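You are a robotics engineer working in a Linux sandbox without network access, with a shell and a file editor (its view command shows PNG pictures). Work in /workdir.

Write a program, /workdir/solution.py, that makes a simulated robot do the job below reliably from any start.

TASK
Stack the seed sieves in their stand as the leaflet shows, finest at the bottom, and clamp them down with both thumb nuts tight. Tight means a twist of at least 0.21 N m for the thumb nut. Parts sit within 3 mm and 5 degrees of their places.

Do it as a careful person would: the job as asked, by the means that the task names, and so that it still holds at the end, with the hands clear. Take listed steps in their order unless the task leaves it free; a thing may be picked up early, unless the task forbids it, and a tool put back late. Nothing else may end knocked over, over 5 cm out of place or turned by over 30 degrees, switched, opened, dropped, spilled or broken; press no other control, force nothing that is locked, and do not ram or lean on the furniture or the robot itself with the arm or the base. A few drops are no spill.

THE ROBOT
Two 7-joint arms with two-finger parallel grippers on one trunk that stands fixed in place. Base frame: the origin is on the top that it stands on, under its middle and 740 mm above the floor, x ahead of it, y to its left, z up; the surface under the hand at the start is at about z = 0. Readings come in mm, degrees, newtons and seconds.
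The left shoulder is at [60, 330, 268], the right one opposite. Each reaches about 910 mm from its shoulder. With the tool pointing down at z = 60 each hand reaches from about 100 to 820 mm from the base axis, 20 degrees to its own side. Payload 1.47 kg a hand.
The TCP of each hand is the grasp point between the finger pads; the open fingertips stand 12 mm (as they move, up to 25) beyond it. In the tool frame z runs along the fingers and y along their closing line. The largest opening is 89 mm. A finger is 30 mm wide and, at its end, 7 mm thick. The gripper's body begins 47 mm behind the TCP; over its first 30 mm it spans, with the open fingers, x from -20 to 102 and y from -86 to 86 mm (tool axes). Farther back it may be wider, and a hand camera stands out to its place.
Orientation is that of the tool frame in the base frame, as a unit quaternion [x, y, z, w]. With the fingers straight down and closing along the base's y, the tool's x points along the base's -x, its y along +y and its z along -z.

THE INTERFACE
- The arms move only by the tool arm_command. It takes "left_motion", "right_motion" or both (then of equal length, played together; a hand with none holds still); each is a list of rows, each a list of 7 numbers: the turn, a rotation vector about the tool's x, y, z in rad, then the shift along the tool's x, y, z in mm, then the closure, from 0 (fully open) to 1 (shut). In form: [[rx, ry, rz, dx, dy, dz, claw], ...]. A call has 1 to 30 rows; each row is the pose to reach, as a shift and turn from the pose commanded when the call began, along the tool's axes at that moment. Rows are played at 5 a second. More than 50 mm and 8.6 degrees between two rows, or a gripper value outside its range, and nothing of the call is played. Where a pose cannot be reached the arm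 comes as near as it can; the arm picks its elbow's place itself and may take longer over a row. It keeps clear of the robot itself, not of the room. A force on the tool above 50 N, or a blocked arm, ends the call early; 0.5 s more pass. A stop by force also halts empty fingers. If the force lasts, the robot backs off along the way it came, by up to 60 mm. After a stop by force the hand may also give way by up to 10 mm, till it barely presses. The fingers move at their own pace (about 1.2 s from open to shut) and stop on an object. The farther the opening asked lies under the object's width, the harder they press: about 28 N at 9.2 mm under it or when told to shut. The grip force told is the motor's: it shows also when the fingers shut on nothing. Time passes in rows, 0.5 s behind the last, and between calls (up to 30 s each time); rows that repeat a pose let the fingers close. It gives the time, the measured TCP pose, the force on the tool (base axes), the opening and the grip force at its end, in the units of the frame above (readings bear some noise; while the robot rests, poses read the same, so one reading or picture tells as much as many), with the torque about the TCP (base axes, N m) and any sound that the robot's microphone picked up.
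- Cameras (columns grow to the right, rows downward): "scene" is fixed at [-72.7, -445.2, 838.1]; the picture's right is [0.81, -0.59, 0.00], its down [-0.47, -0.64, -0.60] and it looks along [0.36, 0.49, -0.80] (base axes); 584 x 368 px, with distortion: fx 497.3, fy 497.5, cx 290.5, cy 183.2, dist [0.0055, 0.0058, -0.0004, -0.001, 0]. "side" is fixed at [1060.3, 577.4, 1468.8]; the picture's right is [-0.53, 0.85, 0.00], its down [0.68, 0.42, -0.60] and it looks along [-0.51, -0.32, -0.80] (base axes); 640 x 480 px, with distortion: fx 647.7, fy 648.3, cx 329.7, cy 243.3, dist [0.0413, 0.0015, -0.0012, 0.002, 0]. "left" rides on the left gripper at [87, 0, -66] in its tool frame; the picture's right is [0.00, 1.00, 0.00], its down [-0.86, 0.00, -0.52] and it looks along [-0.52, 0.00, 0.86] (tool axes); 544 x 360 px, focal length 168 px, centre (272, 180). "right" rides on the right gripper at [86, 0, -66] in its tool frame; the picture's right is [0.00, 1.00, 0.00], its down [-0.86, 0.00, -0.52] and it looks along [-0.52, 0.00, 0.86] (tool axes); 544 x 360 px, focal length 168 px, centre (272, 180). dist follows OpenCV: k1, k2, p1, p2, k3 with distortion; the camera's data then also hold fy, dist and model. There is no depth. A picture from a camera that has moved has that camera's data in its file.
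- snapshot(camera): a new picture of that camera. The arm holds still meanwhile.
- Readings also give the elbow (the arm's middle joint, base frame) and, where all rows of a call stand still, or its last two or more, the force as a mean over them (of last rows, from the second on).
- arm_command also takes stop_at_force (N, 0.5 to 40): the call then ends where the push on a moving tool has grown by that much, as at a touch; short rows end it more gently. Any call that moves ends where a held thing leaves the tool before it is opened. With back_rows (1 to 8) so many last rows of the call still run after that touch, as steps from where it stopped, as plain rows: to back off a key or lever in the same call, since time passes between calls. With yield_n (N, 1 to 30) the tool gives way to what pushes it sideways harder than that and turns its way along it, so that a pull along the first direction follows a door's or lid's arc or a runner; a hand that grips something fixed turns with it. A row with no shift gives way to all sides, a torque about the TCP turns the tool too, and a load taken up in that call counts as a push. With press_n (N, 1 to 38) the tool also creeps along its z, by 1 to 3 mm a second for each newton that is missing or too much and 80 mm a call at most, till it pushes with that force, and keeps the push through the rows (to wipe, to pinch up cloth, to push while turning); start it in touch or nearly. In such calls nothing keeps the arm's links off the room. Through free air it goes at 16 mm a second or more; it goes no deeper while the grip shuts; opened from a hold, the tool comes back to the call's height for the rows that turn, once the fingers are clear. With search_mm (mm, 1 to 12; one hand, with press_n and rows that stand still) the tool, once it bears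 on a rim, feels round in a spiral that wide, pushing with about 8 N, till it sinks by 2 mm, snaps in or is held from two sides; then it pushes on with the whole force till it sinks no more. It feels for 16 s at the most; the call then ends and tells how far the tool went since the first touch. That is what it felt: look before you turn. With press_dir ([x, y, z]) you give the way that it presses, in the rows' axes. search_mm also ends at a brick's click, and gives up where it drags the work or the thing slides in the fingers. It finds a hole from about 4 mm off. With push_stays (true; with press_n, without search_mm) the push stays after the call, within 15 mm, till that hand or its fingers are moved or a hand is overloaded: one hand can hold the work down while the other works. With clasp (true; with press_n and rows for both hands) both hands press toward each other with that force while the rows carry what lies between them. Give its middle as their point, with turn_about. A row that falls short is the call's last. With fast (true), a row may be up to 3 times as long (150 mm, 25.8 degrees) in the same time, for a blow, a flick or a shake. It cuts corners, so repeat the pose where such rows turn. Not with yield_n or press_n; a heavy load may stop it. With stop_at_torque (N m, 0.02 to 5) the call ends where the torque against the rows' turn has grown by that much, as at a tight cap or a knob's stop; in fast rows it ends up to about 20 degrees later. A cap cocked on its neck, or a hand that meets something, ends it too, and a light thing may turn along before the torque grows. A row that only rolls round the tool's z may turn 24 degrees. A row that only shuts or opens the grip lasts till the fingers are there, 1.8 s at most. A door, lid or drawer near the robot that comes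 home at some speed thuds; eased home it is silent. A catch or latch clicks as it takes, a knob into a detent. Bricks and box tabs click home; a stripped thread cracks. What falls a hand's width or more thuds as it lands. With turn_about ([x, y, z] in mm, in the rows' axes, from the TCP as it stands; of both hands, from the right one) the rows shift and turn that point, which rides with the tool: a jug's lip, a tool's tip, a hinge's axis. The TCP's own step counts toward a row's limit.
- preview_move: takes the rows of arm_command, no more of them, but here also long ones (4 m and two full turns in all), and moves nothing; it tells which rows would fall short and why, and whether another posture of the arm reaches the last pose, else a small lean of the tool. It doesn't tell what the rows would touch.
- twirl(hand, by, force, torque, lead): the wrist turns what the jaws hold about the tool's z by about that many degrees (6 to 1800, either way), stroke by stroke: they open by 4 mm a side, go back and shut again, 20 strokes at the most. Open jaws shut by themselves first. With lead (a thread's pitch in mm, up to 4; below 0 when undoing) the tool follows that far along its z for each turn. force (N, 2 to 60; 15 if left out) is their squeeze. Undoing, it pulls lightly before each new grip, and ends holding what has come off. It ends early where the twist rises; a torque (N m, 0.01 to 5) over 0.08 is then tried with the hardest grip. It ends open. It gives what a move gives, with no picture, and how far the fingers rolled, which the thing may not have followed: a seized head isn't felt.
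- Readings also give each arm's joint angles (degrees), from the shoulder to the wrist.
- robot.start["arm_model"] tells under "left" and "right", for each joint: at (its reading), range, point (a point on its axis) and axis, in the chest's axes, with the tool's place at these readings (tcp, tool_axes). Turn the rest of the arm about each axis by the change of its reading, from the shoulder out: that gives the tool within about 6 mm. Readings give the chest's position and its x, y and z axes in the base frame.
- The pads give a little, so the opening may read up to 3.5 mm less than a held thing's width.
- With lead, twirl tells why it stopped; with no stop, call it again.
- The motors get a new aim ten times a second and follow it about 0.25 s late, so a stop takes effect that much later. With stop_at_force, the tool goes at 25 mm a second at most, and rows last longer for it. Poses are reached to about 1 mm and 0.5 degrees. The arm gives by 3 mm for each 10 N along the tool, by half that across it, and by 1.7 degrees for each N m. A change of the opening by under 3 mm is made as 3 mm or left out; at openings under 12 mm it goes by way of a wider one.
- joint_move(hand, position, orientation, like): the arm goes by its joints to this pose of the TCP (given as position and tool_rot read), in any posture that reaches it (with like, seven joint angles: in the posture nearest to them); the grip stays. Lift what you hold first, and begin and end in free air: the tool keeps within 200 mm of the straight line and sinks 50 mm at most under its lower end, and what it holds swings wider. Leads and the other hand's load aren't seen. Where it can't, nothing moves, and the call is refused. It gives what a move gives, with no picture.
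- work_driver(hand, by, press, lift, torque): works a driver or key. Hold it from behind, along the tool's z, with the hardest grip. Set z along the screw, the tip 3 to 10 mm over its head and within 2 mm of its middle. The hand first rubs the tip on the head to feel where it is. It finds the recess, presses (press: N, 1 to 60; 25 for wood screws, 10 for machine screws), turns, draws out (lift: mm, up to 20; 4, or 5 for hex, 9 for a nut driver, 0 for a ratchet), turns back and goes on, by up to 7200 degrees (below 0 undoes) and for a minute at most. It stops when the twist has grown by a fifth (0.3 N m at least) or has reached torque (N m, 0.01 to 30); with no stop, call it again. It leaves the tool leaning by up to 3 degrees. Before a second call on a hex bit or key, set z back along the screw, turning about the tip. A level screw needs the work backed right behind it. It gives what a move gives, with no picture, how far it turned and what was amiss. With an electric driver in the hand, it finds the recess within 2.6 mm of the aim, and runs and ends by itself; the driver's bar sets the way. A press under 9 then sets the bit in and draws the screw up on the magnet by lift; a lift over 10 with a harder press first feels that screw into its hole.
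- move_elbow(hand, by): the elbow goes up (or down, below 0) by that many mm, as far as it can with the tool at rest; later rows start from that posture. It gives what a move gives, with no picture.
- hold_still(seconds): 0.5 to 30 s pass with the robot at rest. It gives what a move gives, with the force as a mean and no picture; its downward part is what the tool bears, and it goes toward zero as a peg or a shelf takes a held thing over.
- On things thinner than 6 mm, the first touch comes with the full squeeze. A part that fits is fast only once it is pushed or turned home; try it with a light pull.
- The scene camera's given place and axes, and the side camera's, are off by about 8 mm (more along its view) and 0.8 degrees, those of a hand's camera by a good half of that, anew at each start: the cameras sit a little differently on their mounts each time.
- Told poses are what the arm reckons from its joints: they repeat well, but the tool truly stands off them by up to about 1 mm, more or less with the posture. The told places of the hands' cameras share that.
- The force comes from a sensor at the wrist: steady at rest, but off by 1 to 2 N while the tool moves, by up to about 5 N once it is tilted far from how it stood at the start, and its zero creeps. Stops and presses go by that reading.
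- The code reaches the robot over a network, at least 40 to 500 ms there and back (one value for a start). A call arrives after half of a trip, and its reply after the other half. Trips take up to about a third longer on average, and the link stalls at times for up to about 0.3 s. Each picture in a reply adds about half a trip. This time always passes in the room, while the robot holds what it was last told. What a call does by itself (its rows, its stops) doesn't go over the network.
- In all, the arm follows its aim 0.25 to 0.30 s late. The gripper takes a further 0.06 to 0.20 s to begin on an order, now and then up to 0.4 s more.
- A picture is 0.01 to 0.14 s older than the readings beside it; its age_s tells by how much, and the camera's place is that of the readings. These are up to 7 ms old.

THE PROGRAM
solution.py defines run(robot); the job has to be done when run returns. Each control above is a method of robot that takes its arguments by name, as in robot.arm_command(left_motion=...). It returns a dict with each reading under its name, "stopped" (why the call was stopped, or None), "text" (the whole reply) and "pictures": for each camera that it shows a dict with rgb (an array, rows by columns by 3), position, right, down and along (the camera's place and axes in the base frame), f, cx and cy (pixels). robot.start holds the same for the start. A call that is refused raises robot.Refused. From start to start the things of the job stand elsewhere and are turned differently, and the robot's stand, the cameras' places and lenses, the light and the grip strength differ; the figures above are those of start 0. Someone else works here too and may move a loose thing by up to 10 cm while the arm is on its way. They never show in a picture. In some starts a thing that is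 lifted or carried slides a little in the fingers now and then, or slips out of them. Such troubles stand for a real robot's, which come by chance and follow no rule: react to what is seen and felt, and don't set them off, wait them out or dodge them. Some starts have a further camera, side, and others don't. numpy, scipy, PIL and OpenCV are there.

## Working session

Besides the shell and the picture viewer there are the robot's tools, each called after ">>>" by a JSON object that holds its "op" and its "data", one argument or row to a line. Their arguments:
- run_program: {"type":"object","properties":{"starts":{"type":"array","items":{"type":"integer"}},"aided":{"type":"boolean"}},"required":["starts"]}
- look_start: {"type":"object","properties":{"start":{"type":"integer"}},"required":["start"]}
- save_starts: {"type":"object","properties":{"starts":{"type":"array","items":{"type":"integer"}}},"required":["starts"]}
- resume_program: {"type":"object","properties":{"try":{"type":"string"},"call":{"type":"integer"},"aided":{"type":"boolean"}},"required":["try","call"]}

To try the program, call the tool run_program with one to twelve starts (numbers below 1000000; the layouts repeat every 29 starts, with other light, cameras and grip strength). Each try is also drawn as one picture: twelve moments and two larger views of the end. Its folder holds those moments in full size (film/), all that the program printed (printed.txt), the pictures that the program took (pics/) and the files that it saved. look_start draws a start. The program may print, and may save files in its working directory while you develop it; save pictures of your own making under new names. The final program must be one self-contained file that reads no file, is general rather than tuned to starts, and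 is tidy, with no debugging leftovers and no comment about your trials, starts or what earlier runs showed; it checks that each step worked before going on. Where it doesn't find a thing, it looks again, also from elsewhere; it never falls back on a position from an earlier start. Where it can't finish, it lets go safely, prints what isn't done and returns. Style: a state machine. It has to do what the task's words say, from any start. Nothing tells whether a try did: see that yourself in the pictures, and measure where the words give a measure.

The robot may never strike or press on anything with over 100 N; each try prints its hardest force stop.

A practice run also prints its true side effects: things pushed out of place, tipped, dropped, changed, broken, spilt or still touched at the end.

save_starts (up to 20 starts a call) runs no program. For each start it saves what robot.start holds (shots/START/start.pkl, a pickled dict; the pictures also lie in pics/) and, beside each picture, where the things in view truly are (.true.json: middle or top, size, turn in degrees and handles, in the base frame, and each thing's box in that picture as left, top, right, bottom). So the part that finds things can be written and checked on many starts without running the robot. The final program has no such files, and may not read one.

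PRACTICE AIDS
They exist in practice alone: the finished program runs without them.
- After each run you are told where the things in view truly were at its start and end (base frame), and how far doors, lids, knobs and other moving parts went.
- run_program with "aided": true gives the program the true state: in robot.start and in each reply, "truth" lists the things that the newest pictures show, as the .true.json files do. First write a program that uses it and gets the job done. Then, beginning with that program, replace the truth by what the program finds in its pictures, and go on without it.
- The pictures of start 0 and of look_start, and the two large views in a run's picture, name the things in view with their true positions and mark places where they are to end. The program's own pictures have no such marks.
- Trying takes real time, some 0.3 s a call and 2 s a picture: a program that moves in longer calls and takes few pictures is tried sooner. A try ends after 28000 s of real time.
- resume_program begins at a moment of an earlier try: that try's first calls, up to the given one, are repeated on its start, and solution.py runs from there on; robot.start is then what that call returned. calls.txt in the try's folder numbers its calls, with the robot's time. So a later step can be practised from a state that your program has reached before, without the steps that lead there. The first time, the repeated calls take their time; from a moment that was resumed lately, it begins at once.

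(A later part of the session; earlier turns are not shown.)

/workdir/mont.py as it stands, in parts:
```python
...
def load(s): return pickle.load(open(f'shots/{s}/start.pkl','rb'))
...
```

```bash
cd /workdir/dev; cat fall.py; cat arm.py
```

```text
# ---------------------------------------------------------------- parts that have fallen

# Height of the middle of each part's body over its foot.
MIDDLE = {kind: 21 for kind in SIEVES + ("pan",)}
MIDDLE.update(lid=8, bar=7, nut=15)
# The outlines that a fallen part may show, each with the rolls (degrees) to try.
LYING = {kind: {kind: (0, 20, 45, 70, 90)} for kind in SIEVES}
LYING.update(pan={"pan": (0, 20, 40), "pan on its side": (70, 90)}, lid={"lid": (0, 20, 40, 55)},
             bar={"bar": (0, 35), "bar on its side": (90,)}, nut={"nut": (0, 90, 180), "fallen nut": (0, 90, 180)})
# Each part's mark tells its ends apart: the lid's knob, and the foot of the others.
OUTLINES.update({kind + " mark": [(circle(31.3, 2.5), kind, -1)] for kind in SIEVES})
OUTLINES.update({
    "pan mark": [(circle(34.5, 0), "bright", 1)],
    "lid mark": [(stacked(circle(9, 10), circle(9, 34)), "bright", -1)],
    "nut mark": [(circle(3.7, 0, n=24), "bright", -1)],
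    "pan on its side": [(stacked(circle(39, 36), circle(39, 6)), "grey", 1)],
    "bar on its side": [(np.array([[x, 16, z] for x in (-72, 72) for z in (0, 14)], float), "grey", 1)],
    "fallen nut": [(OUTLINES["nut"][0][0], "dark", 1)],
})
PATTERNS.update({"fallen " + kind: (30, [(band(0, 26), "thing", 0.5), (band(20, 38), kind, 1.0),
                                         (band(50, 60), "ground", 0.5)]) for kind in SIEVES})
PATTERNS.update({
    "fallen pan": (36, [(band(0, 30), "grey", 1.0), (band(48, 60), "ground", 1.0)]),
    "fallen lid": (22, [(band(0, 30), "grey", 1.0), (band(48, 60), "ground", 1.0)]),
    "fallen bar": (22, [(frame(62, 7, -7, 0), "grey", 1.0), (frame(72, 16, 10, 20), "ground", 1.0)]),
    "fallen nut": (24, [(band(0, 11), "dark", 1.0), (band(26, 34), "ground", 1.0)]),
})


def about_middle(kind, point, R):
    return Pose(point, R) @ Pose([0, 0, -MIDDLE[kind]])


def best_middle(views, name, pose, shifts):
    """The pose so shifted that the views show the most of the outline, as (score, pose)."""
    cloud, contrast, _ = OUTLINES[name][0]
    score = np.zeros(len(shifts))
    for view in views:
        rim, normals = (array[::3] for array in view.outline(cloud, pose))
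        pixels, image = view.project(pose(rim) + shifts[:, None]), view.contrast(contrast, 1.5)
        step = view.sample(image, pixels - 2 * normals) - view.sample(image, pixels + 2 * normals)
        score += (np.tanh(step / 0.1) * view.sample(view.open, pixels)).mean(axis=1)
    return score.max(), shifted(pose, shifts[score.argmax()])


def fit_lying(views, kind, points):
    """Tries all ways in which a part may lie with its middle at one of the points. Gives the best and its score.

    A nut's outline is much alike from all sides, so one that stands on an end gets the benefit of the doubt.
    """
    centre = points.mean(axis=0)
    pitches, yaws = ((0, -12, 12), range(0, 360, 8)) if kind == "bar" else ((0,), range(0, 360, 30))
    slack = [8, 8, 8] + dict(bar=[8, 8, 8], nut=[2, 4, 0]).get(kind, [8, 8, 0])
    fits = []
    for name, rolls in LYING[kind].items():
        for roll in rolls:
            turns = [Rotation.from_euler("xyz", [roll, pitch, yaw], degrees=True).as_matrix()
                     for pitch, yaw in product(pitches, yaws) if roll % 180 or yaw < (180 if kind == "bar" else 1)]
            tries = [best_middle(views, name, about_middle(kind, centre, R), points - centre) for R in turns]
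            for _, pose in sorted(tries, key=lambda attempt: -attempt[0])[:4]:
                pose, agreed = fit(views, name, pose, slack, (6, 4, 3, 2, 2))
                fits.append((pose, agreed + 0.1 * (kind == "nut" and pose.tilt < 30)))
    pose, score = max(fits, key=lambda result: result[1])
    return right_way_round(views, kind, pose), score


def right_way_round(views, kind, pose):
    """The pose or its reverse, whichever has the mark where the views show it. The bar has no wrong way up."""
    def mark_shows(pose):
        end = pose.R[:, 2] if kind == "lid" else -pose.R[:, 2]
        facing = [view for view in views
                  if end @ (view.camera().p - pose.p) > 0.25 * np.linalg.norm(view.camera().p - pose.p)]
        if not facing:
            return dict(pan=0.68, lid=0.35).get(kind, 0.5)
        return fit(facing, kind + " mark", pose, [1, 1, 1, 0, 0, 0], (2, 2))[1]

    middle = pose([0, 0, MIDDLE[kind]])
    if kind == "bar":
        return about_middle(kind, middle, spin(pose.yaw) @ turn([0, -np.arcsin(pose.R[2, 0]), 0]))
    reverse = about_middle(kind, middle, pose.R @ turn([np.pi, 0, 0]))
    right_way_round.s = np.array([mark_shows(pose), mark_shows(reverse)]) * 100  # DEBUG
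    return max(pose, reverse, key=mark_shows)


# ---------------------------------------------------------------- the arms

TRAVEL = 262.0
PARK = (30, 330, 380, 0)
PARK_JOINTS = [-30, -35, 0, 125, 0, 88, 0]


class Trouble(Exception):
    """A step did not go as planned."""


def wrap(degrees, period=360):
    return (degrees + period / 2) % period - period / 2


def pointing_down(point, yaw, lean=0.0, roll=0.0):
    """A tool pose with the camera toward yaw; lean swings the fingers toward the camera's side, roll across that."""
    tipped = Rotation.from_euler("YX", [lean, roll], degrees=True).as_matrix()
    return Pose(point, spin(yaw) @ np.diag([1.0, -1.0, -1.0]) @ tipped)


def backed(pose, distance):
    return pose @ Pose([0, 0, -distance])


def above(pose, height=TRAVEL):
    return backed(pose, (height - pose.p[2]) / -pose.R[2, 2])


def line(a, b, step=40.0):
    """The poses along the straight way from a to b."""
    rotation = Rotation.from_matrix(a.R.T @ b.R).as_rotvec()
    n = int(max(np.linalg.norm(b.p - a.p) / step, np.degrees(np.linalg.norm(rotation)) / 7.5)) + 1
    return [Pose(a.p + (b.p - a.p) * k / n, a.R @ turn(rotation * k / n)) for k in range(1, n + 1)]


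class Arm:
    """One arm with its gripper and camera.

    Places are also given around the arm's base as (bearing, radius, height, twist, lean, roll): the bearing
    grows toward the arm's own side, and at no twist the camera points away from the base.
    """

    def __init__(self, robot, name):
        self.robot, self.name = robot, name
        self.side = 1 if name == "left" else -1
        self.foot = Pose([60, 330 * self.side, 0])
        self.reading = robot.start
        self.bracket = self.pose.inverse() @ camera_pose(robot.start["pictures"][name])
        self.mount = np.zeros(8)
        self.claw = 0.0
        self.parked = self.calibrated = False

    @property
    def pose(self):
        return Pose(self.reading[self.name + "_position"],
                    Rotation.from_quat(self.reading[self.name + "_tool_rot"]).as_matrix())

    @property
    def opening(self):
        return self.reading[self.name + "_opening"]

    def at(self, bearing, radius, height, twist, lean=0.0, roll=0.0):
        a = np.radians(self.side * bearing)
        point = self.foot([radius * np.cos(a), radius * np.sin(a), height])
        return pointing_down(point, self.side * (bearing - twist), lean, roll)

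    def polar(self, pose):
        x, y, _ = pose.p - self.foot.p
        bearing = self.side * np.degrees(np.arctan2(y, x))
        return np.array([bearing, np.hypot(x, y), pose.p[2], wrap(bearing - self.side * pose.yaw),
                         np.degrees(np.arcsin(pose.R[2, 0])), np.degrees(np.arctan2(-pose.R[2, 1], -pose.R[2, 2]))])

    def sweep(self, goal, rows=None):
        """The way to goal around the arm's base, on which the wrist stays within its range."""
        a, b = self.polar(self.pose), self.polar(goal)
        bearing, radius, height, twist, lean, roll = b - a
        length = np.linalg.norm([np.radians(bearing) * max(a[1], b[1]), radius, height])
        n = rows or int(max(length / 40, np.hypot(abs(bearing - twist) + abs(roll), lean) / 7.5)) + 1
        return [self.at(*(a + (b - a) * k / n)) for k in range(1, n)] + [goal]

    def rows(self, path):
        steps = [self.pose.inverse() @ pose for pose in path]
        return {self.name + "_motion": [[*Rotation.from_matrix(s.R).as_rotvec().tolist(), *s.p.tolist(), self.claw]
                                        for s in steps]}

    def reaches(self, path):
        return "every row is in reach" in self.robot.preview_move(**self.rows(path))["text"]

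    def can_fetch(self, grasp):
        """Tells whether the arm gets to the grasp from above, with a little to spare."""
        bearing, radius, *rest = self.polar(grasp)
        spare = self.at(bearing, radius + (10 if radius > 400 else -10), *rest)
        return self.reaches(self.sweep(above(spare), 8) + line(above(spare), backed(spare, -3), 60))

    def call(self, control, **arguments):
        """Runs a control and gives why it stopped, if it did."""
        self.parked = False
        self.reading = getattr(self.robot, control)(**arguments)
        return self.reading["stopped"]

    def play(self, path, **options):
        for k in range(0, len(path), 24):
            stopped = self.call("arm_command", **self.rows(path[k:k + 24]), **options)
            if stopped:
                return stopped
        return None

    def follow(self, path):
        """Moves through free air and comes to rest."""
        stopped = self.play(path + [path[-1]] * 2)
        if stopped:
            raise Trouble(stopped)
        if np.linalg.norm(self.pose.p - path[-1].p) > 8:
            raise Trouble(f"the {self.name} arm fell short")

    def go(self, goal):
        self.follow(line(self.pose, goal))

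    def travel(self, goal):
        self.follow(self.sweep(goal))

    def settle(self, goal, within=0.8):
        """Goes to goal, and goes there anew from a little way back till it stands within so many mm of it."""
        self.go(goal)
        for _ in range(5):
            miss = self.pose.inverse() @ goal
            if np.hypot(*miss.p[:2]) < within and abs(miss.yaw) < 0.6 * within:
                break
            self.follow([goal.moved([0, 0, -15, 0, 0, 2])] * 2 + [goal])

    def feel(self, goal, force, step):
        """Goes toward goal till it touches something, and tells whether it did."""
        stopped = self.play(line(self.pose, goal, step), stop_at_force=force)
        if stopped and "as much as was asked" not in stopped:
            raise Trouble(stopped)
        if not stopped and np.linalg.norm(self.pose.p - goal.p) > 4:
            raise Trouble(f"the {self.name} arm fell short")
        return bool(stopped)

    def jaws(self, opening):
        self.claw = float(np.clip(1 - opening / 89, 0, 1))
        self.play([self.pose] * 3)

    def rise(self, height=TRAVEL):
        """Draws the tool back along its fingers, up to the height."""
        if self.pose.tilt > 45:
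            self.straighten()
        if self.pose.p[2] < height - 3:
            self.go(above(self.pose, height))

    def straighten(self):
        """Lifts the tool straight up and lets it point down again."""
        bearing, radius, _, twist = self.polar(self.pose)[:4]
        self.travel(self.at(bearing, radius, TRAVEL, twist))

    def park(self):
        """Brings the empty hand out of the other's way, in a posture that leaves the wrist room."""
        if self.parked:
            return
        self.rise()
        self.claw = 0.0
        bearing, radius, height = self.polar(self.pose)[:3]
        self.go(Pose(self.at(bearing, np.clip(radius, 240, 480), max(height, 340), 0).p, self.pose.R))
        goal = self.at(*PARK)
        try:
            stopped = self.call("joint_move", hand=self.name, position=goal.p.tolist(),
                                orientation=Rotation.from_matrix(goal.R).as_quat().tolist(), like=PARK_JOINTS)
        except self.robot.Refused:
            stopped = self.play(self.sweep(goal))
        if stopped:
            raise Trouble(stopped)
        self.parked = True

    def look(self):
        picture = self.robot.snapshot(camera=self.name)["pictures"][self.name]
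        return View(picture, self.pose.p, self.bracket, self.opening, self.mount)


# ---------------------------------------------------------------- keeping the hand clear of things

# Half length, half width, corner radius and height of each loose part.
BODIES = {kind: (0, 0, 39, 36) for kind in SIEVES + ("pan", "lid")}
BODIES.update(bar=(72, 16, 0, 14), nut=(0, 0, 19, 32))


def block(xs, ys, zs):
    spread = [np.linspace(a, b, int(abs(b - a) / 7) + 2) for a, b in (xs, ys)]
    return np.stack(np.meshgrid(*spread, zs), axis=-1).reshape(-1, 3)


def hand_points(opening):
    """Points on the lower faces of the hand, in the tool frame."""
    half, tip = opening / 2, fingertip(opening)
    jaw = stacked(block((-15, 15), (half, half + 7), [tip]), block((-15, 15), (half + 7, half + 12), [tip - 7]),
                  block((-15, 15), (half + 7, half + 15), [tip - 30]), block((-17, 17), (half, half + 28), [tip - 45]),
                  block((-17, 17), (45, half * 0.8 + 51), [-47]))
    return stacked(jaw, jaw * [1, -1, 1], block((-26, 26), (-52, 52), [-47]), block((-38, 38), (-52, 52), [-62]),
                   block((-58, -38), (-15, 15), [-85]), block((38, 72), (-4, 4), [-62]),
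                   block((72, 106), (-13, 13), [-60]), circle(25, -160),
                   *[circle(50, z, n=24) for z in (-160, -220, -280, -340)])


def gaps(points, obstacles):
    """How far each point is from the nearest of some upright bodies, given as (pose, body)."""
    least = np.full(len(points), np.inf)
    for pose, (a, b, radius, top) in obstacles:
        q = pose.inverse()(points)
        beside = np.hypot(np.maximum(np.abs(q[:, 0]) - a, 0), np.maximum(np.abs(q[:, 1]) - b, 0)) - radius
        least = np.minimum(least, np.maximum(beside, q[:, 2] - top))
    return least


def clearance(points, obstacles):
    """The least gap to the obstacles, or nothing if a point lies in the bench."""
    return gaps(points, obstacles).min() if points[:, 2].min() > 1 else 0.0
```

```bash
cd /workdir/dev; sed -n 1,400p job.py
```

```text
# ---------------------------------------------------------------- the job

ORDER = ("pan", "blue", "green", "yellow", "red", "lid", "bar", "nut", "nut")
# Height of each part's foot in the finished stack, and of the nut's once it has slipped over the rod's end.
SEAT = dict(pan=16, blue=46, green=76, yellow=106, red=136, lid=166, bar=176, nut=190)
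NUT_ENTRY = 197.2
NUT_CLEAR = 46
PITCH = 1.25
HOVER = 232.0
TIGHT, LEAST_TWIST, HARDEST_GRIP = 0.29, 0.26, 60
# Width between the pads, opening on the way there, TCP over the part's foot, pads' middle over it.
GRIPS = {kind: (78, 89, 28, 24) for kind in SIEVES + ("pan",)}
GRIPS.update(lid=(18, 44, 37, 24), bar=(32, 54, 27, 9), nut=(31, 54, 30, 14))
LID_BY_RIM = (78, 89, 12, 8)
# How far the hand can lean just over the bench, with its camera low and with its camera high.
LEANS = (-30, 60)
LEAST_SCORE = dict(pan=0.8, lid=0.72, bar=0.8, nut=0.82, stand=0.7, leaflet=0.75)
STATIONS = [[(0, 340, 350, 140), (-40, 220, 350, 130)],
            [(-45, 400, 350, 60), (-15, 480, 380, 0), (35, 400, 350, 0)],
            [(70, 260, 330, 130), (-80, 260, 350, -130), (-50, 560, 380, 0)]]
ALL_ROUND = (130, 45, -40, -125)
MOST_STEPS, MOST_SURVEYS, MOST_ROUNDS = 300, 8, 14


def apart(a, b):
    return float(np.linalg.norm(a.p[:2] - b.p[:2]))


def on_bench(kind):
    """The slack of a thing that stands on the bench."""
    return [20, 20, 0, 0, 0, 10 if kind in ("bar", "stand", "leaflet") else 0]


def levelled(pose):
    return Pose([*pose.p[:2], 0], spin(pose.yaw))


def alike(a, b):
    return apart(a, b) < 8 and a.R[:, 2] @ b.R[:, 2] > 0.99 and abs(wrap(a.yaw - b.yaw)) < 40


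class Part:
    """A loose part. It is sure if it is known which way up it lies."""

    def __init__(self, kind, pose, sure=False):
        self.kind, self.sure = kind, sure
        self.standing = pose.R[2, 2] > 0.995 and abs(pose.p[2]) < 5
        self.pose = levelled(pose) if self.standing else pose
        by_rim = kind == "lid" and pose.R[2, 2] < 0.7
        self.width, self.opening, self.height, self.middle = LID_BY_RIM if by_rim else GRIPS[kind]

    @property
    def axis(self):
        return self.pose.R[:, 0 if self.kind == "bar" else 2]

    def yaws(self):
        """The yaws of the hand at which the fingers close nearly square to the part's axis."""
        return [yaw for yaw in range(0, 360, 6)
                if abs(spin(yaw)[:, 1] @ self.axis) < max(0.055, 0.4 * abs(self.axis[2]))]

    def grasp(self, yaw, lean, along=0):
        """The tool pose near yaw and lean that closes square to the axis, with the fingertips off the ground."""
        tool, axis = pointing_down(self.pose([along, 0, self.middle]), yaw, lean), self.axis
        normal = np.cross(axis, tool.R[:, 1])
        squared = turn(normal / np.linalg.norm(normal) * np.arcsin(tool.R[:, 1] @ axis))
        pose = backed(Pose(tool.p, squared @ tool.R), self.height - self.middle)
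        tip = fingertip(self.width)
        if self.pose.R[2, 2] > 0.7:
            ground, least = self.pose, min(self.height - tip, 12)
        else:
            sunk = self.width / 2 * np.hypot(*axis[:2]) + 10 * abs(axis[2])
            ground, least = Pose([0, 0, max(0, tool.p[2] - sunk)]), 2
        lowest = ground.inverse()(pose([[-15, 0, tip], [15, 0, tip]]))[:, 2].min()
        return shifted(pose, ground.R[:, 2] * max(0, least - lowest))


class Job:
    """The state machine: each state is a method that gives the next state."""

    def __init__(self, robot):
        self.robot = robot
        self.arms = [Arm(robot, "left"), Arm(robot, "right")]
        self.stand = self.leaflet = None
        self.loose, self.tried, self.spots = [], [], []
        self.done = self.surveys = self.rounds = 0
        self.rods = [1, -1]
        self.part = self.grasp = self.grip = None
        self.tight = False

    def run(self, state=None):
        state = state or self.start
        for _ in range(MOST_STEPS):
            mark(self, state)  # DEBUG
            try:
                state = state()
            except (Trouble, self.robot.Refused) as trouble:
                print(f"{state.__name__} ({self.kind}): {trouble}")
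                log("  TROUBLE", trouble)  # DEBUG
                state = self.recover
            if not state:
                return
        self.give_up()

    # ------------------------------------------------------------ what is known of the bench

    @property
    def kind(self):
        return ORDER[min(self.done, len(ORDER) - 1)]

    def place(self, height):
        """Where the part that is next belongs, with its foot at the height."""
        return self.stand @ Pose([self.rods[0] * ROD_SPAN if self.kind == "nut" else 0, 0, height])

    def in_place(self, pose):
        off = self.place(SEAT[self.kind]).inverse() @ pose
        square = self.kind != "bar" or abs(wrap(off.yaw, 180)) < 3
        return np.hypot(*off.p[:2]) < 2.2 and off.p[2] < 3 and off.R[2, 2] > 0 and off.tilt < 3.5 and square

    def next_part(self):
        self.done += 1
        self.spots, self.surveys = [], 0

    def stack_top(self):
        return min(SEAT[self.kind] + 6, SEAT["bar"]) if self.done else SEAT["pan"]

    def obstacles(self, but=None):
        things = [(part.pose, BODIES[part.kind]) for part in self.loose if part is not but]
        things += [(self.stand @ Pose([side * ROD_SPAN, 0, 0]), (0, 0, 5, ROD_TOP)) for side in (1, -1)]
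        things += [(self.stand, (85, 60, 0, 16)), (self.stand, (0, 0, 40, self.stack_top()))]
        if self.kind == "nut":
            things += [(self.stand, (72, 16, 0, SEAT["nut"])), (self.stand, (0, 0, 14, SEAT["lid"] + 36))]
        if self.done > ORDER.index("nut"):
            things.append((self.stand @ Pose([self.rods[1] * ROD_SPAN, 0, 0]), (0, 0, 19, SEAT["nut"] + 26)))
        if self.leaflet:
            for k in range(10):
                depth = (193 - 16.5 * k) / 2
                things.append((self.leaflet @ Pose([193 - depth, 0, 0]), (depth, 210, 0, 26.5 * (k + 1))))
        return things

    def find(self, views, kind, avoid=()):
        """The best place in the views that shows such a thing, away from the poses to avoid."""
        for score, pose in candidates(views, kind):
            if score < LEAST_SCORE.get(kind, 0.58):
                break
            if all(apart(pose, other) > 30 for other in avoid):
                nearest = sorted(views, key=lambda view: apart(view.camera(), pose) / view.camera().p[2])
                nearest = [view for view in nearest if view.sees(pose.p)][:4]
                pose, agreed = fit(nearest, kind, pose, on_bench(kind), (8, 5, 3, 2)) if nearest else (pose, 0)
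                log("  found", kind, pose.p, pose.yaw, score, agreed)  # DEBUG
                if agreed > 0.35:
                    return pose
        return None

    def find_missing(self, views):
        """Adds to the loose parts those that the views show, and tells whether all are known now."""
        wanted = ORDER[self.done:]
        for view in views:
            self.hide_stack(view)
        for kind in sorted(wanted, key=lambda name: name == "pan"):
            if sum(part.kind == kind for part in self.loose) < wanted.count(kind):
                pose = self.find(views, kind, [part.pose for part in self.loose] + [self.stand])
                if pose:
                    self.loose.append(Part(kind, pose))
        return len(self.loose) == len(wanted)

    def likely_spots(self, views):
        """Where the next part may lie if it has fallen: on top of the stack, or at what looks most like it."""
        obstacles = self.obstacles()
        spots = [pose for _, pose in candidates(views, "fallen " + self.kind, 12)
                 if gaps(pose([[0, 0, 25]]), obstacles)[0] > 0 and apart(pose, self.nearest_arm(pose).foot) < 720]
        log("  spots", *[spot.p[:2] for spot in spots[:3]])  # DEBUG
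        return spots[:1] + [self.stand @ Pose([0, 0, SEAT[self.kind]])] + spots[1:3]

    def watch_neighbours(self, view):
        """Follows the things near the hand that have been moved, and tells whether there were any."""
        moved = False
        self.hide_stack(view)
        for part in self.loose:
            if part is not self.part and apart(part.pose, view.tool) < 260 and view.sees(part.pose.p):
                pose, agreed = fit([view], part.kind, part.pose, on_bench(part.kind))
                if agreed < 0.4:
                    pose = self.find([view], part.kind, [other.pose for other in self.loose if other is not part])
                if pose and 10 < apart(pose, part.pose) < 130:
                    log("  MOVED", part.kind, part.pose.p, pose.p)  # DEBUG
                    part.pose, moved = pose, True
        return moved

    def hide_stack(self, view):
        view.hide(self.stand(stacked(circle(41, 16), circle(41, self.stack_top() + 4))))
        if self.kind == "nut":
            view.hide(self.stand(stacked(rectangle(73, 17, SEAT["bar"]), rectangle(73, 17, ROD_TOP + 15))))

    def see_stand(self, views):
        """Measures the stand anew, past the stack and the held part."""
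        for view in views:
            self.hide_stack(view)
            view.hide((view.tool @ self.grip)(stacked(OUTLINES[self.kind][0][0], circle(BODIES[self.kind][2], 0))))
        pose, agreed = fit(views, "stand", self.stand, [5, 5, 0, 0, 0, 2], (6, 3, 2))
        if self.kind != "nut":
            pose = fit(views, "stand with rods", pose, [5, 5, 0, 0, 0, 2], (3, 2, 2))[0]
        log("  stand", pose.p, pose.yaw, agreed)  # DEBUG
        if agreed < 0.7:
            raise Trouble("the stand is not where it was")
        self.stand = pose

    def nearest_arm(self, pose):
        return min(self.arms, key=lambda arm: apart(pose, arm.foot))

    def use(self, arm):
        for other in self.arms:
            if other is not arm:
                other.park()
        self.arm = arm

    def askew(self, point, twist=30):
        """A tool pose at the point, near the twist, so turned that the hand passes between the rods."""
        poses = [pointing_down(point, self.stand.yaw + off) for off in (32, -32, 148, -148)]
        return min(poses, key=lambda pose: abs(self.arm.polar(pose)[3] - twist))

    def look_from(self, stations):
        views = []
        for arm in sorted(self.arms, key=lambda arm: arm is not self.arm):
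            self.use(arm)
            for station in stations:
                arm.travel(arm.at(*station))
                views.append(arm.look())
        return views

    def look_round(self, spot):
        """Views of a spot from four sides, each from as low as the hand keeps clear."""
        self.use(self.nearest_arm(spot))
        arm, views = self.arm, []
        hand, obstacles = hand_points(89), self.obstacles()
        bearing, radius = arm.polar(spot)[:2]
        top = max(TRAVEL, spot.p[2] + 100)
        for twist in ALL_ROUND:
            station = arm.at(bearing, np.clip(radius, 230, 600), top, twist).moved([25, 0, 0, 0, 0, 0])
            low = station
            while low.p[2] > spot.p[2] + 125 and clearance(backed(low, -15)(hand), obstacles) > 20:
                low = backed(low, -15)
            if arm.reaches(arm.sweep(station, 12) + [low]):
                arm.travel(station)
                arm.go(low)
                views.append(arm.look())
                arm.rise(top)
        return views

    # ------------------------------------------------------------ states: looking

    def start(self):
        for arm in self.arms:
            arm.rise(350)
        for arm in self.arms:
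            arm.park()
        return self.survey

    def survey(self):
        """Finds the stand, the leaflet and all parts that are still loose, from more places if need be."""
        self.surveys += 1
        if self.surveys > MOST_SURVEYS:
            return self.give_up
        views, untouched = [], self.part is None
        known = [part for part in self.loose if part.sure and part.standing]
        for stations in STATIONS:
            views += self.look_from(stations)
            stand = self.find(views, "stand")
            if stand:
                half_turns = round(((self.stand or stand).yaw - stand.yaw) / 180)
                self.stand, self.loose = stand.moved([0, 0, 0, 0, 0, 180 * half_turns]), []
                for arm in sorted(self.arms, key=lambda arm: arm is not self.arm):
                    if not arm.calibrated:
                        views += self.calibrate(arm)
                self.leaflet = self.find(views, "leaflet") or self.leaflet
                if self.find_missing(views):
                    break
        if not stand:
            print("The stand is not to be seen.")
            return self.give_up
        for part in self.loose:
            part.sure = untouched or any(old.kind == part.kind and apart(old.pose, part.pose) < 5 for old in known)
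        self.spots = self.likely_spots(views)
        return self.choose

    def calibrate(self, arm):
        """Finds how a camera truly sits on its hand, from views of the stand all round."""
        self.use(arm)
        views = []
        bearing, radius = arm.polar(self.stand)[:2]
        for twist in ALL_ROUND:
            arm.travel(arm.at(bearing, radius, 280, twist))
            views.append(arm.look())
        slack = [5, 5, 5, 0.5, 0.5, 0.5]
        stand = fit(views, "stand", self.stand, on_bench("stand"), (10, 6, 3, 2), slack + [0, 0])[0]
        stand, agreed = fit(views, "stand with rods", stand, on_bench("stand"), (7, 4, 3, 2, 2), slack + [0.2, 0.2])
        log("  mount", arm.mount, stand.p, stand.yaw, agreed)  # DEBUG
        if agreed < 0.75:
            arm.mount[:] = 0
            raise Trouble("the views of the stand disagree")
        self.stand, arm.calibrated = stand, True
        return views

    def inspect(self):
        """Looks closely at the next place where the part may lie, and finds out how it lies there."""
        kind = self.kind
        doubtful = [part for part in self.loose if part.kind == kind and not part.sure]
        if doubtful:
            self.loose.remove(doubtful[0])
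            self.spots.insert(0, doubtful[0].pose)
        if not self.spots:
            return self.survey
        spot = self.spots.pop(0)
        views, obstacles = self.look_round(spot), self.obstacles()
        on_top = spot.p[2] > 10
        if not on_top:
            for view in views:
                self.hide_stack(view)
        spread = (70 if kind == "nut" else 30) if on_top else 20
        across = np.arange(-spread, spread + 1, 4 if kind == "nut" else 5)
        points = spot.p + list(product(across, across, MIDDLE[kind] + np.arange(-15, 36, 5)))
        points = points[(points[:, 2] > 3) & (gaps(points, obstacles) > (4 if kind == "nut" else -2))]
        pose, score = fit_lying(views, kind, points) if views and len(points) else (spot, 0)
        log("  lying", pose.p, pose.R[:, 2] * 100, score, getattr(right_way_round, "s", ""))  # DEBUG
        if score > dict(lid=0.42, nut=0.7).get(kind, 0.5) and gaps(pose([[0, 0, MIDDLE[kind]]]), obstacles)[0] > -3:
            if kind != "nut" and self.in_place(pose):
                self.next_part()
            else:
                self.loose.insert(0, Part(kind, pose, sure=True))
        return self.choose

    # ------------------------------------------------------------ states: fetching a part

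    def grasps(self, part):
        """The grasps that keep the hand clear, best first, as (arm, tool pose)."""
        hand, obstacles = hand_points(part.opening), self.obstacles(but=part)
        alongs = (0, -20, 20, -40, 40) if part.kind == "bar" else (0,)
        for leans, reach in (([0], 580), ([-15, 15], 580), ([-22, 22], 580), ([-30, 30], 580), ([0, 15, 30], 760)):
            options = []
            for yaw, lean, along in product(part.yaws(), leans, alongs):
                pose = part.grasp(yaw, lean, along)
                way = (0, 40, 80, 130, 190) if pose.tilt > 1 else (0,)
                gap = clearance(stacked(*[backed(pose, distance)(hand) for distance in way]), obstacles)
                for arm in self.arms:
                    _, radius, _, twist, _, roll = arm.polar(pose)
                    if gap > 3 and abs(twist) < 140 and (90 if lean else 195) < radius < reach:
                        cost = 4 * max(0, 20 - gap) + 0.1 * abs(twist - 30) + 0.15 * radius + 2 * abs(along) + abs(roll)
                        options.append((cost, arm, pose))
            for _, arm, pose in sorted(options, key=lambda option: option[0])[:24]:
                yield arm, pose

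    def choose(self):
        for arm in self.arms:
            arm.park()
        if self.done == len(ORDER):
            return self.tighten
        parts = [part for part in self.loose if part.kind == self.kind and part.sure]
        if len(parts) < ORDER[self.done:].count(self.kind):
            return self.inspect
        for self.part in parts:
            for arm, pose in self.grasps(self.part):
                if not any(alike(pose, tried) for tried in self.tried) and arm.can_fetch(pose):
                    self.tried.append(pose)
                    self.arm, self.grasp = arm, pose
                    log("  grasp", self.kind, arm.name, arm.polar(pose))  # DEBUG
                    return self.approach
        self.tried = []
        return self.nudge

    def pushes(self, part):
        """The ways to push a part into the open with shut fingers, best first, as (first, last) tool poses."""
        hand, obstacles = hand_points(0), self.obstacles(but=part)
        corners = part.pose(OUTLINES[part.kind][0][0])
        rim = stacked(*[corners + share * (np.roll(corners, 1, axis=0) - corners) for share in np.arange(0, 1, 0.2)])
        middle, tightest = part.pose([0, 0, MIDDLE[part.kind]]), min(gaps(rim, obstacles).min(), 5)
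        options = []
        for heading in range(0, 360, 6):
            way = spin(heading)[:, 0]
            shifts = np.arange(0, 101, 20)[:, None] * way
            room = [gaps(rim + shift, obstacles).min() for shift in shifts]
            if min(room) < tightest - 1.5:
                continue
            behind = middle + way * (((rim - middle) @ way).min() - 18)
            for side, lean, height in product((90, -90), (0, -15, 15, -30, 30), (4, 20)):
                tips = pointing_down([*behind[:2], height + abs(lean) / 4], heading + side, lean)
                first = backed(tips, fingertip(0))
                poses = [backed(first, distance) for distance in (60, 120, 180)] + [shifted(first, s) for s in shifts]
                gap = clearance(stacked(*[pose(hand) for pose in poses]), obstacles)
                if gap > 3 and height < middle[2]:
                    merit = 3 * min(gap, 12) + min(room[-1], 40) - abs(lean) / 3
                    options.append((merit, first, poses[-1]))
        return [option[1:] for option in sorted(options, key=lambda option: -option[0])[:30]]

    def nudge(self):
        """The fingers cannot get round the part where it lies: pushes it a little way along the bench."""
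        for first, last in self.pushes(self.part) if self.part.pose.p[2] < 70 else []:
            for arm in sorted(self.arms, key=lambda arm: apart(first, arm.foot)):
                if all(abs(arm.polar(pose)[3]) < 140 and arm.can_fetch(pose) for pose in (first, last)):
                    log("  nudge", first.p, last.p, arm.polar(first))  # DEBUG
```

```bash
cd /workdir/dev; sed -n 400,760p job.py; cat tail.py
```

```text
                    log("  nudge", first.p, last.p, arm.polar(first))  # DEBUG
                    self.arm, self.part.sure, arm.claw = arm, False, 1.0
                    arm.travel(above(first))
                    arm.go(backed(first, 50))
                    if not arm.feel(first, 5, 3):
                        arm.feel(last, 4, 5)
                    arm.go(backed(shifted(arm.pose, 0.05 * (first.p - last.p)), 50))
                    arm.park()
                    return self.survey
        raise Trouble("there is no room to grasp the part")

    def follow_part(self, views):
        """Adds a view, corrects a standing part's place and the grasp by it, and tells whether the part has stayed."""
        part = self.part
        views.append(self.arm.look())
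        if not part.standing:
            return True
        pose, agreed = fit(views[-1:], part.kind, part.pose, on_bench(part.kind))
        log("  seen", pose.p, pose.yaw, agreed)  # DEBUG
        least, farthest = (0.4, 10) if len(views) == 1 else (0.25, 3.5)
        if agreed < least or apart(pose, part.pose) > farthest:
            return False
        pose = fit(views, part.kind, pose, on_bench(part.kind), (2, 2))[0]
        self.grasp, part.pose = pose @ part.pose.inverse() @ self.grasp, pose
        return True

    def approach(self):
        arm, views = self.arm, []
        arm.claw = 1 - self.part.opening / 89
        arm.travel(above(self.grasp, max(TRAVEL, self.grasp.p[2] + 60)))
        if not self.follow_part(views):
            return self.look_again
        if self.watch_neighbours(views[0]):
            return self.choose
        arm.go(backed(self.grasp, 60))
        if not self.follow_part(views):
            return self.look_again
        arm.settle(backed(self.grasp, 45), 0.6 if self.kind == "nut" else 1.0)
        if arm.feel(self.grasp, 6, 3) or not self.follow_part(views):
            return self.look_again
        return self.take

    def look_again(self):
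        """The part is not where it was: looks for it from above."""
        self.arm.rise()
        self.loose.remove(self.part)
        if not self.part.standing:
            return self.survey
        view = self.arm.look()
        self.watch_neighbours(view)
        self.find_missing([view])
        return self.choose

    def close_on_part(self):
        arm, part = self.arm, self.part
        arm.jaws(0)
        if arm.opening < 8 or part.standing and abs(arm.opening - part.width) > 4:
            raise Trouble(f"the fingers shut to {arm.opening:.0f} mm")
        self.grip = arm.pose.inverse() @ part.pose

    def take(self):
        arm, part = self.arm, self.part
        self.close_on_part()
        self.loose.remove(part)
        self.tried = []
        if not part.standing:
            return self.move_aside
        tool = arm.look().tool
        yaw = tool.yaw + 180 * round((part.pose.yaw - tool.yaw) / 180) if part.kind == "bar" else tool.yaw
        self.grip = tool.inverse() @ Pose(part.pose.p, spin(yaw))
        self.grip.p[1] = 0
        log("  grip", self.grip.p, arm.opening)  # DEBUG
        arm.rise()
        self.see_held(arm.look())
        return self.move_aside if self.grasp.tilt > 1 else self.carry

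    def see_held(self, view):
        """Measures how the part sits in the fingers, and tells whether that will do for setting it in place."""
        kind, held = self.kind, view.tool @ self.grip
        slack = dict(bar=[8, 1, 8, 0, 4, 1], nut=[0.5, 0.5, 8, 0, 0, 0]).get(kind, [8, 1, 8, 0, 4, 0])
        pose, agreed = fit([view], kind, held, slack, (5, 3, 2))
        if agreed < 0.8:
            fits = [fit([view], kind, shifted(held, [0, 0, -drop]), slack, (6, 4, 3, 2)) for drop in range(0, 21, 4)]
            pose, agreed = max(fits, key=lambda result: result[1])
        seen = view.tool.inverse() @ pose
        log("  held", seen.p - self.grip.p, seen.tilt, agreed, self.arm.opening)  # DEBUG
        if agreed < 0.5 or abs(self.arm.opening - self.part.width) > 4:
            return False
        if kind == "bar" or np.linalg.norm(seen.p - self.grip.p) > (1.2 if kind == "nut" else 2.2):
            self.grip = seen
        return seen.tilt < 4 and seen.p[2] < self.part.height + 14

    def let_go(self):
        self.arm.jaws(self.part.opening)
        self.grip = None
        self.arm.go(backed(self.arm.pose, 45))

    # ------------------------------------------------------------ states: setting a part aside, the right way up

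    def resting_lean(self):
        """The lean at which to set the held part down, and the lean at which to take it anew if it is not yet upright.

        A part rests on either end or on its side. The lid rests aslant on its knob, and rights itself from far over.
        """
        step, leeway = (142, 58) if self.kind == "lid" else (90, 25)
        x, _, z = self.grip.R[:, 2]
        upright = wrap(np.degrees(np.arctan2(x, -z)) - np.mean(LEANS)) + np.mean(LEANS)
        beyond = upright - np.clip(upright, *LEANS)
        if abs(beyond) < leeway:
            return upright - beyond, None
        steps = np.sign(beyond) * np.ceil((abs(beyond) - 8) / step)
        return np.clip(upright - steps * step, *LEANS), LEANS[int(beyond < 0)]

    def clear_spot(self, leans):
        """A free place on the bench where the hand can take those leans, as (bearing, radius, twist)."""
        arm, hand, obstacles = self.arm, hand_points(89), self.obstacles()
        now = arm.polar(arm.pose)

        def room(place):
            spot = arm.at(*place, 0, 0)
            fit_for_use = abs(spot.p[1]) < 440 and spot.p[0] > 180 and all(apart(spot, bad) > 60 for bad in self.tried)
            return fit_for_use * (min(gaps(spot.p[None], obstacles)[0], 130) - 0.05 * apart(spot, arm.pose))

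        places = sorted(product(range(-60, 21, 8), range(300, 551, 25)), key=room, reverse=True)
        for bearing, radius in places[:40]:
            for twist in sorted((-130, -90, -45, 0, 45, 90, 130), key=lambda twist: abs(twist - now[3])):
                low = [arm.at(bearing, radius, 24, twist, lean) for lean in leans]
                if all(gaps(pose(hand), obstacles).min() > 25 for pose in low):
                    way = arm.sweep(arm.at(bearing, radius, TRAVEL, twist, now[4]), 6)
                    if arm.reaches(way + [shifted(low[0], [0, 0, 60])] + low):
                        self.tried.append(low[0])
                        return bearing, radius, twist
        raise Trouble("there is no clear spot for the part")

    def move_aside(self):
        """Stands the held part upright on a clear spot. Where one turn of the hand won't do, it changes grip there."""
        arm, part = self.arm, self.part
        if self.kind == "nut" and apart(arm.pose, self.place(0)) < 8 and self.holds_fast():
            return self.run_down
        arm.rise()
        lean, anew = self.resting_lean()
        bearing, radius, twist = self.clear_spot([lean] if anew is None else [lean, LEANS[0], 15, LEANS[1], 15])
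        arm.travel(arm.at(bearing, radius, TRAVEL, twist, arm.polar(arm.pose)[4]))
        while True:
            log("  set down", lean, anew, bearing, radius, twist, arm.opening)  # DEBUG
            arm.travel(arm.at(bearing, radius, 85, twist, lean))
            arm.feel(arm.at(bearing, radius, 12, twist, lean), 5, 2.5)
            part.pose = arm.pose @ self.grip
            if anew is None:
                break
            arm.jaws(part.opening)
            self.grip = None
            arm.follow([part.grasp(arm.pose.yaw, between) for between in np.linspace(lean, anew, 14)])
            self.close_on_part()
            arm.go(shifted(arm.pose, [0, 0, 85 - arm.pose.p[2]]))
            lean, anew = self.resting_lean()
        if self.kind == "bar" and arm.opening < 22:
            arm.jaws(part.opening)
            arm.go(shifted(arm.pose, [0, 0, 46 - arm.pose.p[2]]))
            arm.go(arm.pose.moved([0, 38, 0, 0, 0, 0]))
        self.let_go()
        arm.straighten()
        self.tried = []
        unharmed = part.sure and part.standing
        self.loose.append(Part(part.kind, levelled(part.pose), unharmed))
        return self.choose if unharmed else self.survey

    # ------------------------------------------------------------ states: stacking

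    def holding(self, height):
        """The tool pose that holds the part over its place, with its foot at the height."""
        place = self.place(height)
        if self.kind == "bar":
            poses = [place @ Pose([0, 0, 0], spin(off)) @ self.grip.inverse() for off in (0, 180)]
            return min(poses, key=lambda pose: abs(self.arm.polar(pose)[3] - 30))
        tool = self.askew(place.p, -90 * self.arm.side if self.kind == "nut" else 30)
        return shifted(tool, -tool.R @ self.grip.p)

    def carry(self):
        """Brings the part over the stand. For the rods, the stand is measured from two opposite sides."""
        arm, views = self.arm, []
        if self.done == ORDER.index("nut"):
            self.rods.sort(key=lambda side: apart(self.stand @ Pose([side * ROD_SPAN, 0, 0]), arm.foot))
        stations = [self.holding(HOVER)]
        if self.kind in ("bar", "nut"):
            last = self.askew(self.stand([0, 0, TRAVEL + 10]), -90 * arm.side)
            stations = [last.moved([0, 0, 0, 0, 0, 180]), last]
        for station in stations:
            arm.travel(station)
            views.append(arm.look())
            if not self.see_held(views[-1]):
                raise Trouble("the part has shifted in the fingers")
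        self.see_stand(views)
        arm.travel(self.holding(HOVER))
        return self.seat

    def seat(self):
        """Lowers the part by feel. Where it lands on an edge, tries again a little way off, all round."""
        arm, kind = self.arm, self.kind
        narrow = kind in ("bar", "nut")
        edge = ROD_TOP + 1 if narrow else SEAT[kind] + 6
        home, leeway = (NUT_ENTRY, 1.5) if kind == "nut" else (SEAT[kind], 3.2)
        arm.go(self.holding(edge + 22))
        for offset in stacked(np.zeros((2, 3)), circle(1.3, 0, n=6), circle(2.6, 0, n=9)):
            if not self.see_held(arm.look()):
                raise Trouble("the part has shifted in the fingers")
            arm.settle(shifted(self.holding(edge + 4), offset), 0.45 if narrow else 0.7)
            touched = arm.feel(shifted(self.holding(home - 4), offset), 3, 1 if kind == "nut" else 2)
            foot = (arm.pose @ self.grip).p
            log("  seat", kind, touched, self.place(0).inverse()(foot), arm.reading[arm.name + "_ft_force"])  # DEBUG
            if not touched:
                break
            if foot[2] < home + leeway and (kind != "nut" or self.thread_takes()):
                return self.run_down if kind == "nut" else self.check
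            arm.go(backed(arm.pose, edge + 8 - foot[2]))
        raise Trouble("the part does not go into its place")

    def holds_fast(self):
        """Tries the held nut with a light pull."""
        arm, home = self.arm, self.arm.pose
        fast = arm.feel(backed(home, 4), 4, 1)
        log("  pull", fast, arm.pose.p - home.p)  # DEBUG
        if fast:
            arm.go(home)
        return fast

    def half_turn(self):
        """Turns the held nut along its thread, and tells whether the twist stopped it."""
        turns = [self.arm.pose.moved([0, 0, PITCH * angle / 360, 0, 0, angle]) for angle in range(15, 181, 15)]
        return bool(self.arm.play(turns, stop_at_torque=0.15))

    def thread_takes(self):
        """Gives the held nut half a turn, and tells whether it is on the thread then."""
        arm = self.arm
        self.grasp = shifted(arm.pose, [0, 0, -PITCH / 2])
        self.half_turn()
        if self.holds_fast():
            return True
        arm.go(backed(arm.pose, 4))
        arm.travel(self.holding(ROD_TOP + 6))
        return False

    def check(self):
        """Lets go and looks whether the part sits in its place."""
        kind = self.kind
        self.let_go()
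        place = self.place(SEAT[kind])
        pose, agreed = fit([self.arm.look()], kind, place, [4, 4, 3, 2, 2, 2 * (kind == "bar")], (6, 3, 2, 2))
        log("  check", (place.inverse() @ pose).p, pose.tilt, agreed)  # DEBUG
        if agreed > 0.5 and self.in_place(pose):
            self.next_part()
        else:
            self.loose.append(Part(kind, place))
        return self.choose

    # ------------------------------------------------------------ states: clamping

    def see_nut(self, slack):
        """Where the nut is on its rod."""
        pose, agreed = fit([self.arm.look()], "nut", self.place(SEAT["nut"]), [*slack, 0, 0, 0], (8, 5, 3, 2))
        log("  nut", self.place(0).inverse()(pose.p), agreed)  # DEBUG
        if agreed < 0.4:
            raise Trouble("the nut is not seen on its rod")
        return pose.p

    def reach_nut(self, slack):
        """Brings the open fingers of the nearer hand round the nut on the rod, and gives the nut's height."""
        self.use(self.nearest_arm(self.place(0)))
        arm = self.arm
        arm.park()
        arm.claw = 1 - GRIPS["nut"][1] / 89
        arm.travel(self.askew(self.place(TRAVEL + 10).p, -90 * arm.side))
        foot = self.see_nut(slack)
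        self.grasp = self.askew(foot + [0, 0, GRIPS["nut"][2]], -90 * arm.side)
        arm.settle(backed(self.grasp, 25), 0.7)
        if arm.feel(self.grasp, 6, 3):
            raise Trouble("the fingers met something over the nut")
        return foot[2]

    def run_down(self):
        """Screws the nut down by half turns till just short of the bar, which would tip under one nut alone."""
        height = NUT_ENTRY - PITCH / 2
        if not (self.part.sure and self.part.standing) or self.grip.p[2] > self.part.height + 4:
            self.let_go()
            height = self.reach_nut((1, 1, 6))
        arm, self.grip = self.arm, None
        for drop in np.arange(0, height - SEAT["nut"] - PITCH / 2, PITCH / 2):
            grasp = pointing_down(self.grasp.p - [0, 0, drop], self.grasp.yaw)
            arm.jaws(NUT_CLEAR)
            arm.travel(grasp)
            arm.settle(grasp, 0.7)
            arm.jaws(0)
            if self.half_turn():
                break
        self.let_go()
        if self.see_nut((1, 1, 5))[2] > SEAT["nut"] + 3.5:
            raise Trouble("the nut has not come down")
        self.next_part()
        self.rods.reverse()
        return self.choose

    def twist_tight(self):
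        """Twirls the nut between the fingers, and tells whether the twist rose as far as it should."""
        stopped = self.arm.call("twirl", hand=self.arm.name, by=300, force=HARDEST_GRIP, torque=TIGHT, lead=PITCH)
        slipped_at = re.search(r"at about ([\d.]+) N m", stopped or "")
        if slipped_at:
            return float(slipped_at[1]) >= LEAST_TWIST
        if stopped and "twist" not in stopped:
            raise Trouble(stopped)
        return "asked" in (stopped or "")

    def tighten(self):
        """Tightens the nuts alternately, till one is tight and the other then gives no more."""
        self.rounds += 1
        if self.rounds > MOST_ROUNDS:
            return self.give_up
        other_tight, self.tight = self.tight, False
        self.reach_nut((2, 2, 2))
        self.tight = self.twist_tight()
        gave = self.arm.reading["fingers rolled"] > 25
        self.let_go()
        self.see_nut((2, 2, 2))
        self.rods.reverse()
        return self.finish if other_tight and self.tight and not gave else self.choose

    def finish(self):
        self.arm.park()
        print("The sieves are stacked and both nuts are tight.")

    # ------------------------------------------------------------ states: when a step fails

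    def recover(self):
        """Sets aside what the hand still holds, and takes stock anew."""
        arm = self.arm
        arm.play([arm.pose] * 5)
        if self.grip and arm.opening > 8:
            self.part.sure = False
            return self.move_aside
        self.grip = None
        if self.part and arm.pose.p[2] < TRAVEL - 3:
            arm.jaws(max(arm.opening, self.part.opening))
        arm.park()
        return self.survey

    def give_up(self):
        print(f"Not done: {', '.join(ORDER[self.done:] + ('tightening the nuts',))}.")
        try:
            if self.grip:
                self.arm.feel(shifted(self.arm.pose, [0, 0, 12 - self.arm.pose.p[2]]), 5, 5)
                self.let_go()
            for arm in self.arms:
                arm.park()
        except (Trouble, self.robot.Refused) as trouble:
            print(f"The hands could not be drawn back: {trouble}")


def run(robot):
    Job(robot).run()


import pickle as _pk, traceback as _tb
_T = [0.0]; _N = [0, 0]; _LOG = open('log.txt', 'w') if __name__ != 'offline' else None
def log(*a):
    f = lambda v: np.array2string(v, precision=1, suppress_small=True, floatmode='fixed') if isinstance(v, np.ndarray) else f'{v:.2f}' if isinstance(v, (float, np.floating)) else str(v)
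    _LOG.write(f'{_T[0]:6.1f} c{_N[1]} ' + ' '.join(f(v) for v in a) + '\n'); _LOG.flush()
class _Spy:
    def __init__(s, robot, resumed):
        s.r = robot; s.start = robot.start; s.Refused = robot.Refused; s.last = robot.start
        s.br = {}
        for h in ('left', 'right'):
            if not resumed:
                b = Pose(s.start[h + '_position'], Rotation.from_quat(s.start[h + '_tool_rot']).as_matrix()).inverse() @ camera_pose(s.start['pictures'][h]); s.br[h] = (b.p, b.R)
    def __getattr__(s, name):
        fn = getattr(s.r, name)
        def call(**kw):
            _N[1] += 1
            try:
                r = fn(**kw)
            except s.r.Refused as e:
                log('   !! refused', name, e); raise
            if name == 'snapshot':
                _N[0] += 1; d = dict(r); d['state'] = {k: v for k, v in s.last.items() if k not in ('pictures', 'arm_model', 'truth')}; d['bracket'] = s.br
                if _SAVE: _pk.dump(d, open(f'snap_{_N[0]:03d}_{kw["camera"]}.pkl', 'wb'))
                job = _J[0]; t = ''
                if r.get('truth') and job.done < len(ORDER) and job.part and 1:
                    p = np.array(s.last[kw['camera'] + '_position'])
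                    c = [t for t in r['truth'] if job.kind in t['name']]
                    if c:
                        t = min(c, key=lambda t: np.linalg.norm(t['centre'] - p)); t = f"truth {t['centre']} y{t['yaw']} t{t['tilt']} " + str({k: v for k, v in t.items() if k not in ('name', 'centre', 'yaw', 'tilt', 'foot_top_z', 'size', 'box')} or '')
                log('   snap', _N[0], t)
            elif name != 'preview_move':
                s.last = r; _T[0] = r['time']
                ex = [l for l in r['text'].split('\n') if not l.startswith(('left_', 'right_', 'time', 'chest', 'stops so far', 'left joints allow', 'right joints allow')) and 'by as much as was asked' not in l]
                if ex: log('   !', name, ' | '.join(ex)[:400])
            return r
        return call
_J = [None]; _SAVE = True; _STATES = {}; _RESUME = None; _EXP = None
def _plain(o):
    if isinstance(o, Pose): return ('Pose', o.p, o.R)
    if isinstance(o, Part): return ('Part', id(o), {k: _plain(v) for k, v in o.__dict__.items() if not type(v).__name__ in ('function', 'method')})
    if isinstance(o, Arm): return ('Arm', o.name)
    if isinstance(o, list): return [_plain(v) for v in o]
    if isinstance(o, dict): return {k: _plain(v) for k, v in o.items()}
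    return o
def _rich(o, job, parts):
    if isinstance(o, tuple) and len(o) and isinstance(o[0], str):
        if o[0] == 'Pose': return Pose(o[1], o[2])
        if o[0] == 'Arm': return job.arms[o[1] == 'right']
        if o[0] == 'Part':
            if o[1] not in parts:
                parts[o[1]] = Part.__new__(Part); parts[o[1]].__dict__.update(_rich(o[2], job, parts))
            return parts[o[1]]
    if isinstance(o, list): return [_rich(v, job, parts) for v in o]
    if isinstance(o, dict): return {k: _rich(v, job, parts) for k, v in o.items()}
    return o
def mark(job, state):
    log('==', state.__name__, ORDER[job.done] if job.done < len(ORDER) else '')
    arms = [{k: _plain(v) if k != 'reading' else {a: b for a, b in v.items() if a not in ('pictures', 'arm_model', 'truth')} for k, v in a.__dict__.items() if k != 'robot'} for a in job.arms]
    _STATES[_N[1]] = (state.__name__, {k: _plain(v) for k, v in job.__dict__.items() if k not in ('robot', 'arms', 'views') and type(v).__name__ not in ('function', 'method')}, arms, _N[0])
    _pk.dump(_STATES, open('states.pkl', 'wb'))
def run(robot):
    spy = _Spy(robot, _RESUME is not None); state = None
    if _RESUME:
        import base64
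        call, (name, d, arms, snaps) = _pk.loads(base64.b64decode(_RESUME)); _N[:] = [snaps, call]
        spy.start = dict(arms[0]['reading'], pictures={h: dict(position=[0, 0, 0], right=[1, 0, 0], down=[0, 1, 0], along=[0, 0, 1]) for h in ('left', 'right')})
        job = Job(spy)
        for a, v in zip(job.arms, arms):
            a.__dict__.update(_rich(v, job, {})); a.mount = np.r_[a.mount, 0, 0][:8]; spy.br[a.name] = (a.bracket.p, a.bracket.R)
        spy.last = max((a.reading for a in job.arms), key=lambda r: r['time'])
        job.__dict__.update(_rich(d, job, {})); state = getattr(job, name)
    else:
        job = Job(spy)
    _J[0] = job
    try:
        _EXP(job) if _EXP else job.run(state)
        print('END', job.done, int(_T[0]))
    except Exception:
        log(_tb.format_exc()); print('EXC', job.done, _tb.format_exc()[-150:])
def _tr(job, names, low=50):
    r = job.robot.r.snapshot(camera=job.arm.name)
    log('      T', ' | '.join(f"{t['name'][-5:]} {t['centre']} y{t['yaw']} t{t['tilt']} {t['foot_top_z']}" for t in r['truth'] if any(n in t['name'] for n in names) and t['centre'][2] > low))
def _F(job):
    arm = job.arm
    log('   at', arm.pose.p, arm.pose.yaw, arm.pose.tilt, arm.reading[arm.name + '_ft_force'], arm.reading[arm.name + '_torque'], arm.opening, arm.reading[arm.name + '_joint angles'])
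```

```bash
cd /workdir; ls; ls shots | tr '\n' ' '; echo; ls runs | tr '\n' ' '; echo; python3 - <<'P'
import json,glob,collections
c=collections.Counter()
for f in glob.glob('shots/*/pics/*scene.true.json'):
    d=json.load(open(f))
    items=d if isinstance(d,list) else d.get('things',d)
    c[tuple(sorted(t['name'] for t in items))]+=1
for k,v in c.items(): print(v,k)
P
```

```text
__pycache__
dev
leaf.py
mont.py
pics
runs
shots
solution.py
start0
summ.py
0 1 10 11 12 13 14 15 16 17 18 19 2 20 21 22 23 24 25 26 27 28 29 3 30 31 32 33 34 35 36 37 38 39 4 5 6 7 8 9 
002_start1 004_start0 005_start0 006_start0 007_start0 008_start11 009_start4 010_start4 011_start1 011_start10 011_start11 011_start12 011_start13 011_start2 011_start3 011_start5 011_start6 011_start7 011_start8 011_start9 012_start0 013_start0 014_start4 015_start4 016_start4 017_start4 018_start4 019_start4 020_start4 021_start4 022_start0 022_start1 022_start2 022_start3 022_start5 022_start6 022_start7 022_start8 023_start3 024_start10 024_start12 024_start14 024_start15 024_start16 024_start9 025_start17 025_start18 025_start19 025_start20 025_start21 025_start22 026_start23 026_start24 027_start23 027_start24 028_start25 028_start26 028_start27 028_start28 029_start27 030_start29 030_start30 030_start31 030_start32 030_start33 030_start34 030_start35 030_start36 030_start37 030_start38 030_start39 030_start40 031_start32 032_start32 033_start32 034_start29 035_start29 036_start29 037_start29 038_start41 038_start42 038_start43 038_start44 038_start45 038_start46 038_start47 038_start48 038_start49 038_start50 038_start51 038_start52 
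40 ('blue seed sieve', 'catch pan', 'clamp bar', 'green seed sieve', 'red seed sieve', 'seed sieve leaflet', 'sieve lid', 'sieve stand', 'thumb nut', 'thumb nut', 'yellow seed sieve')
```

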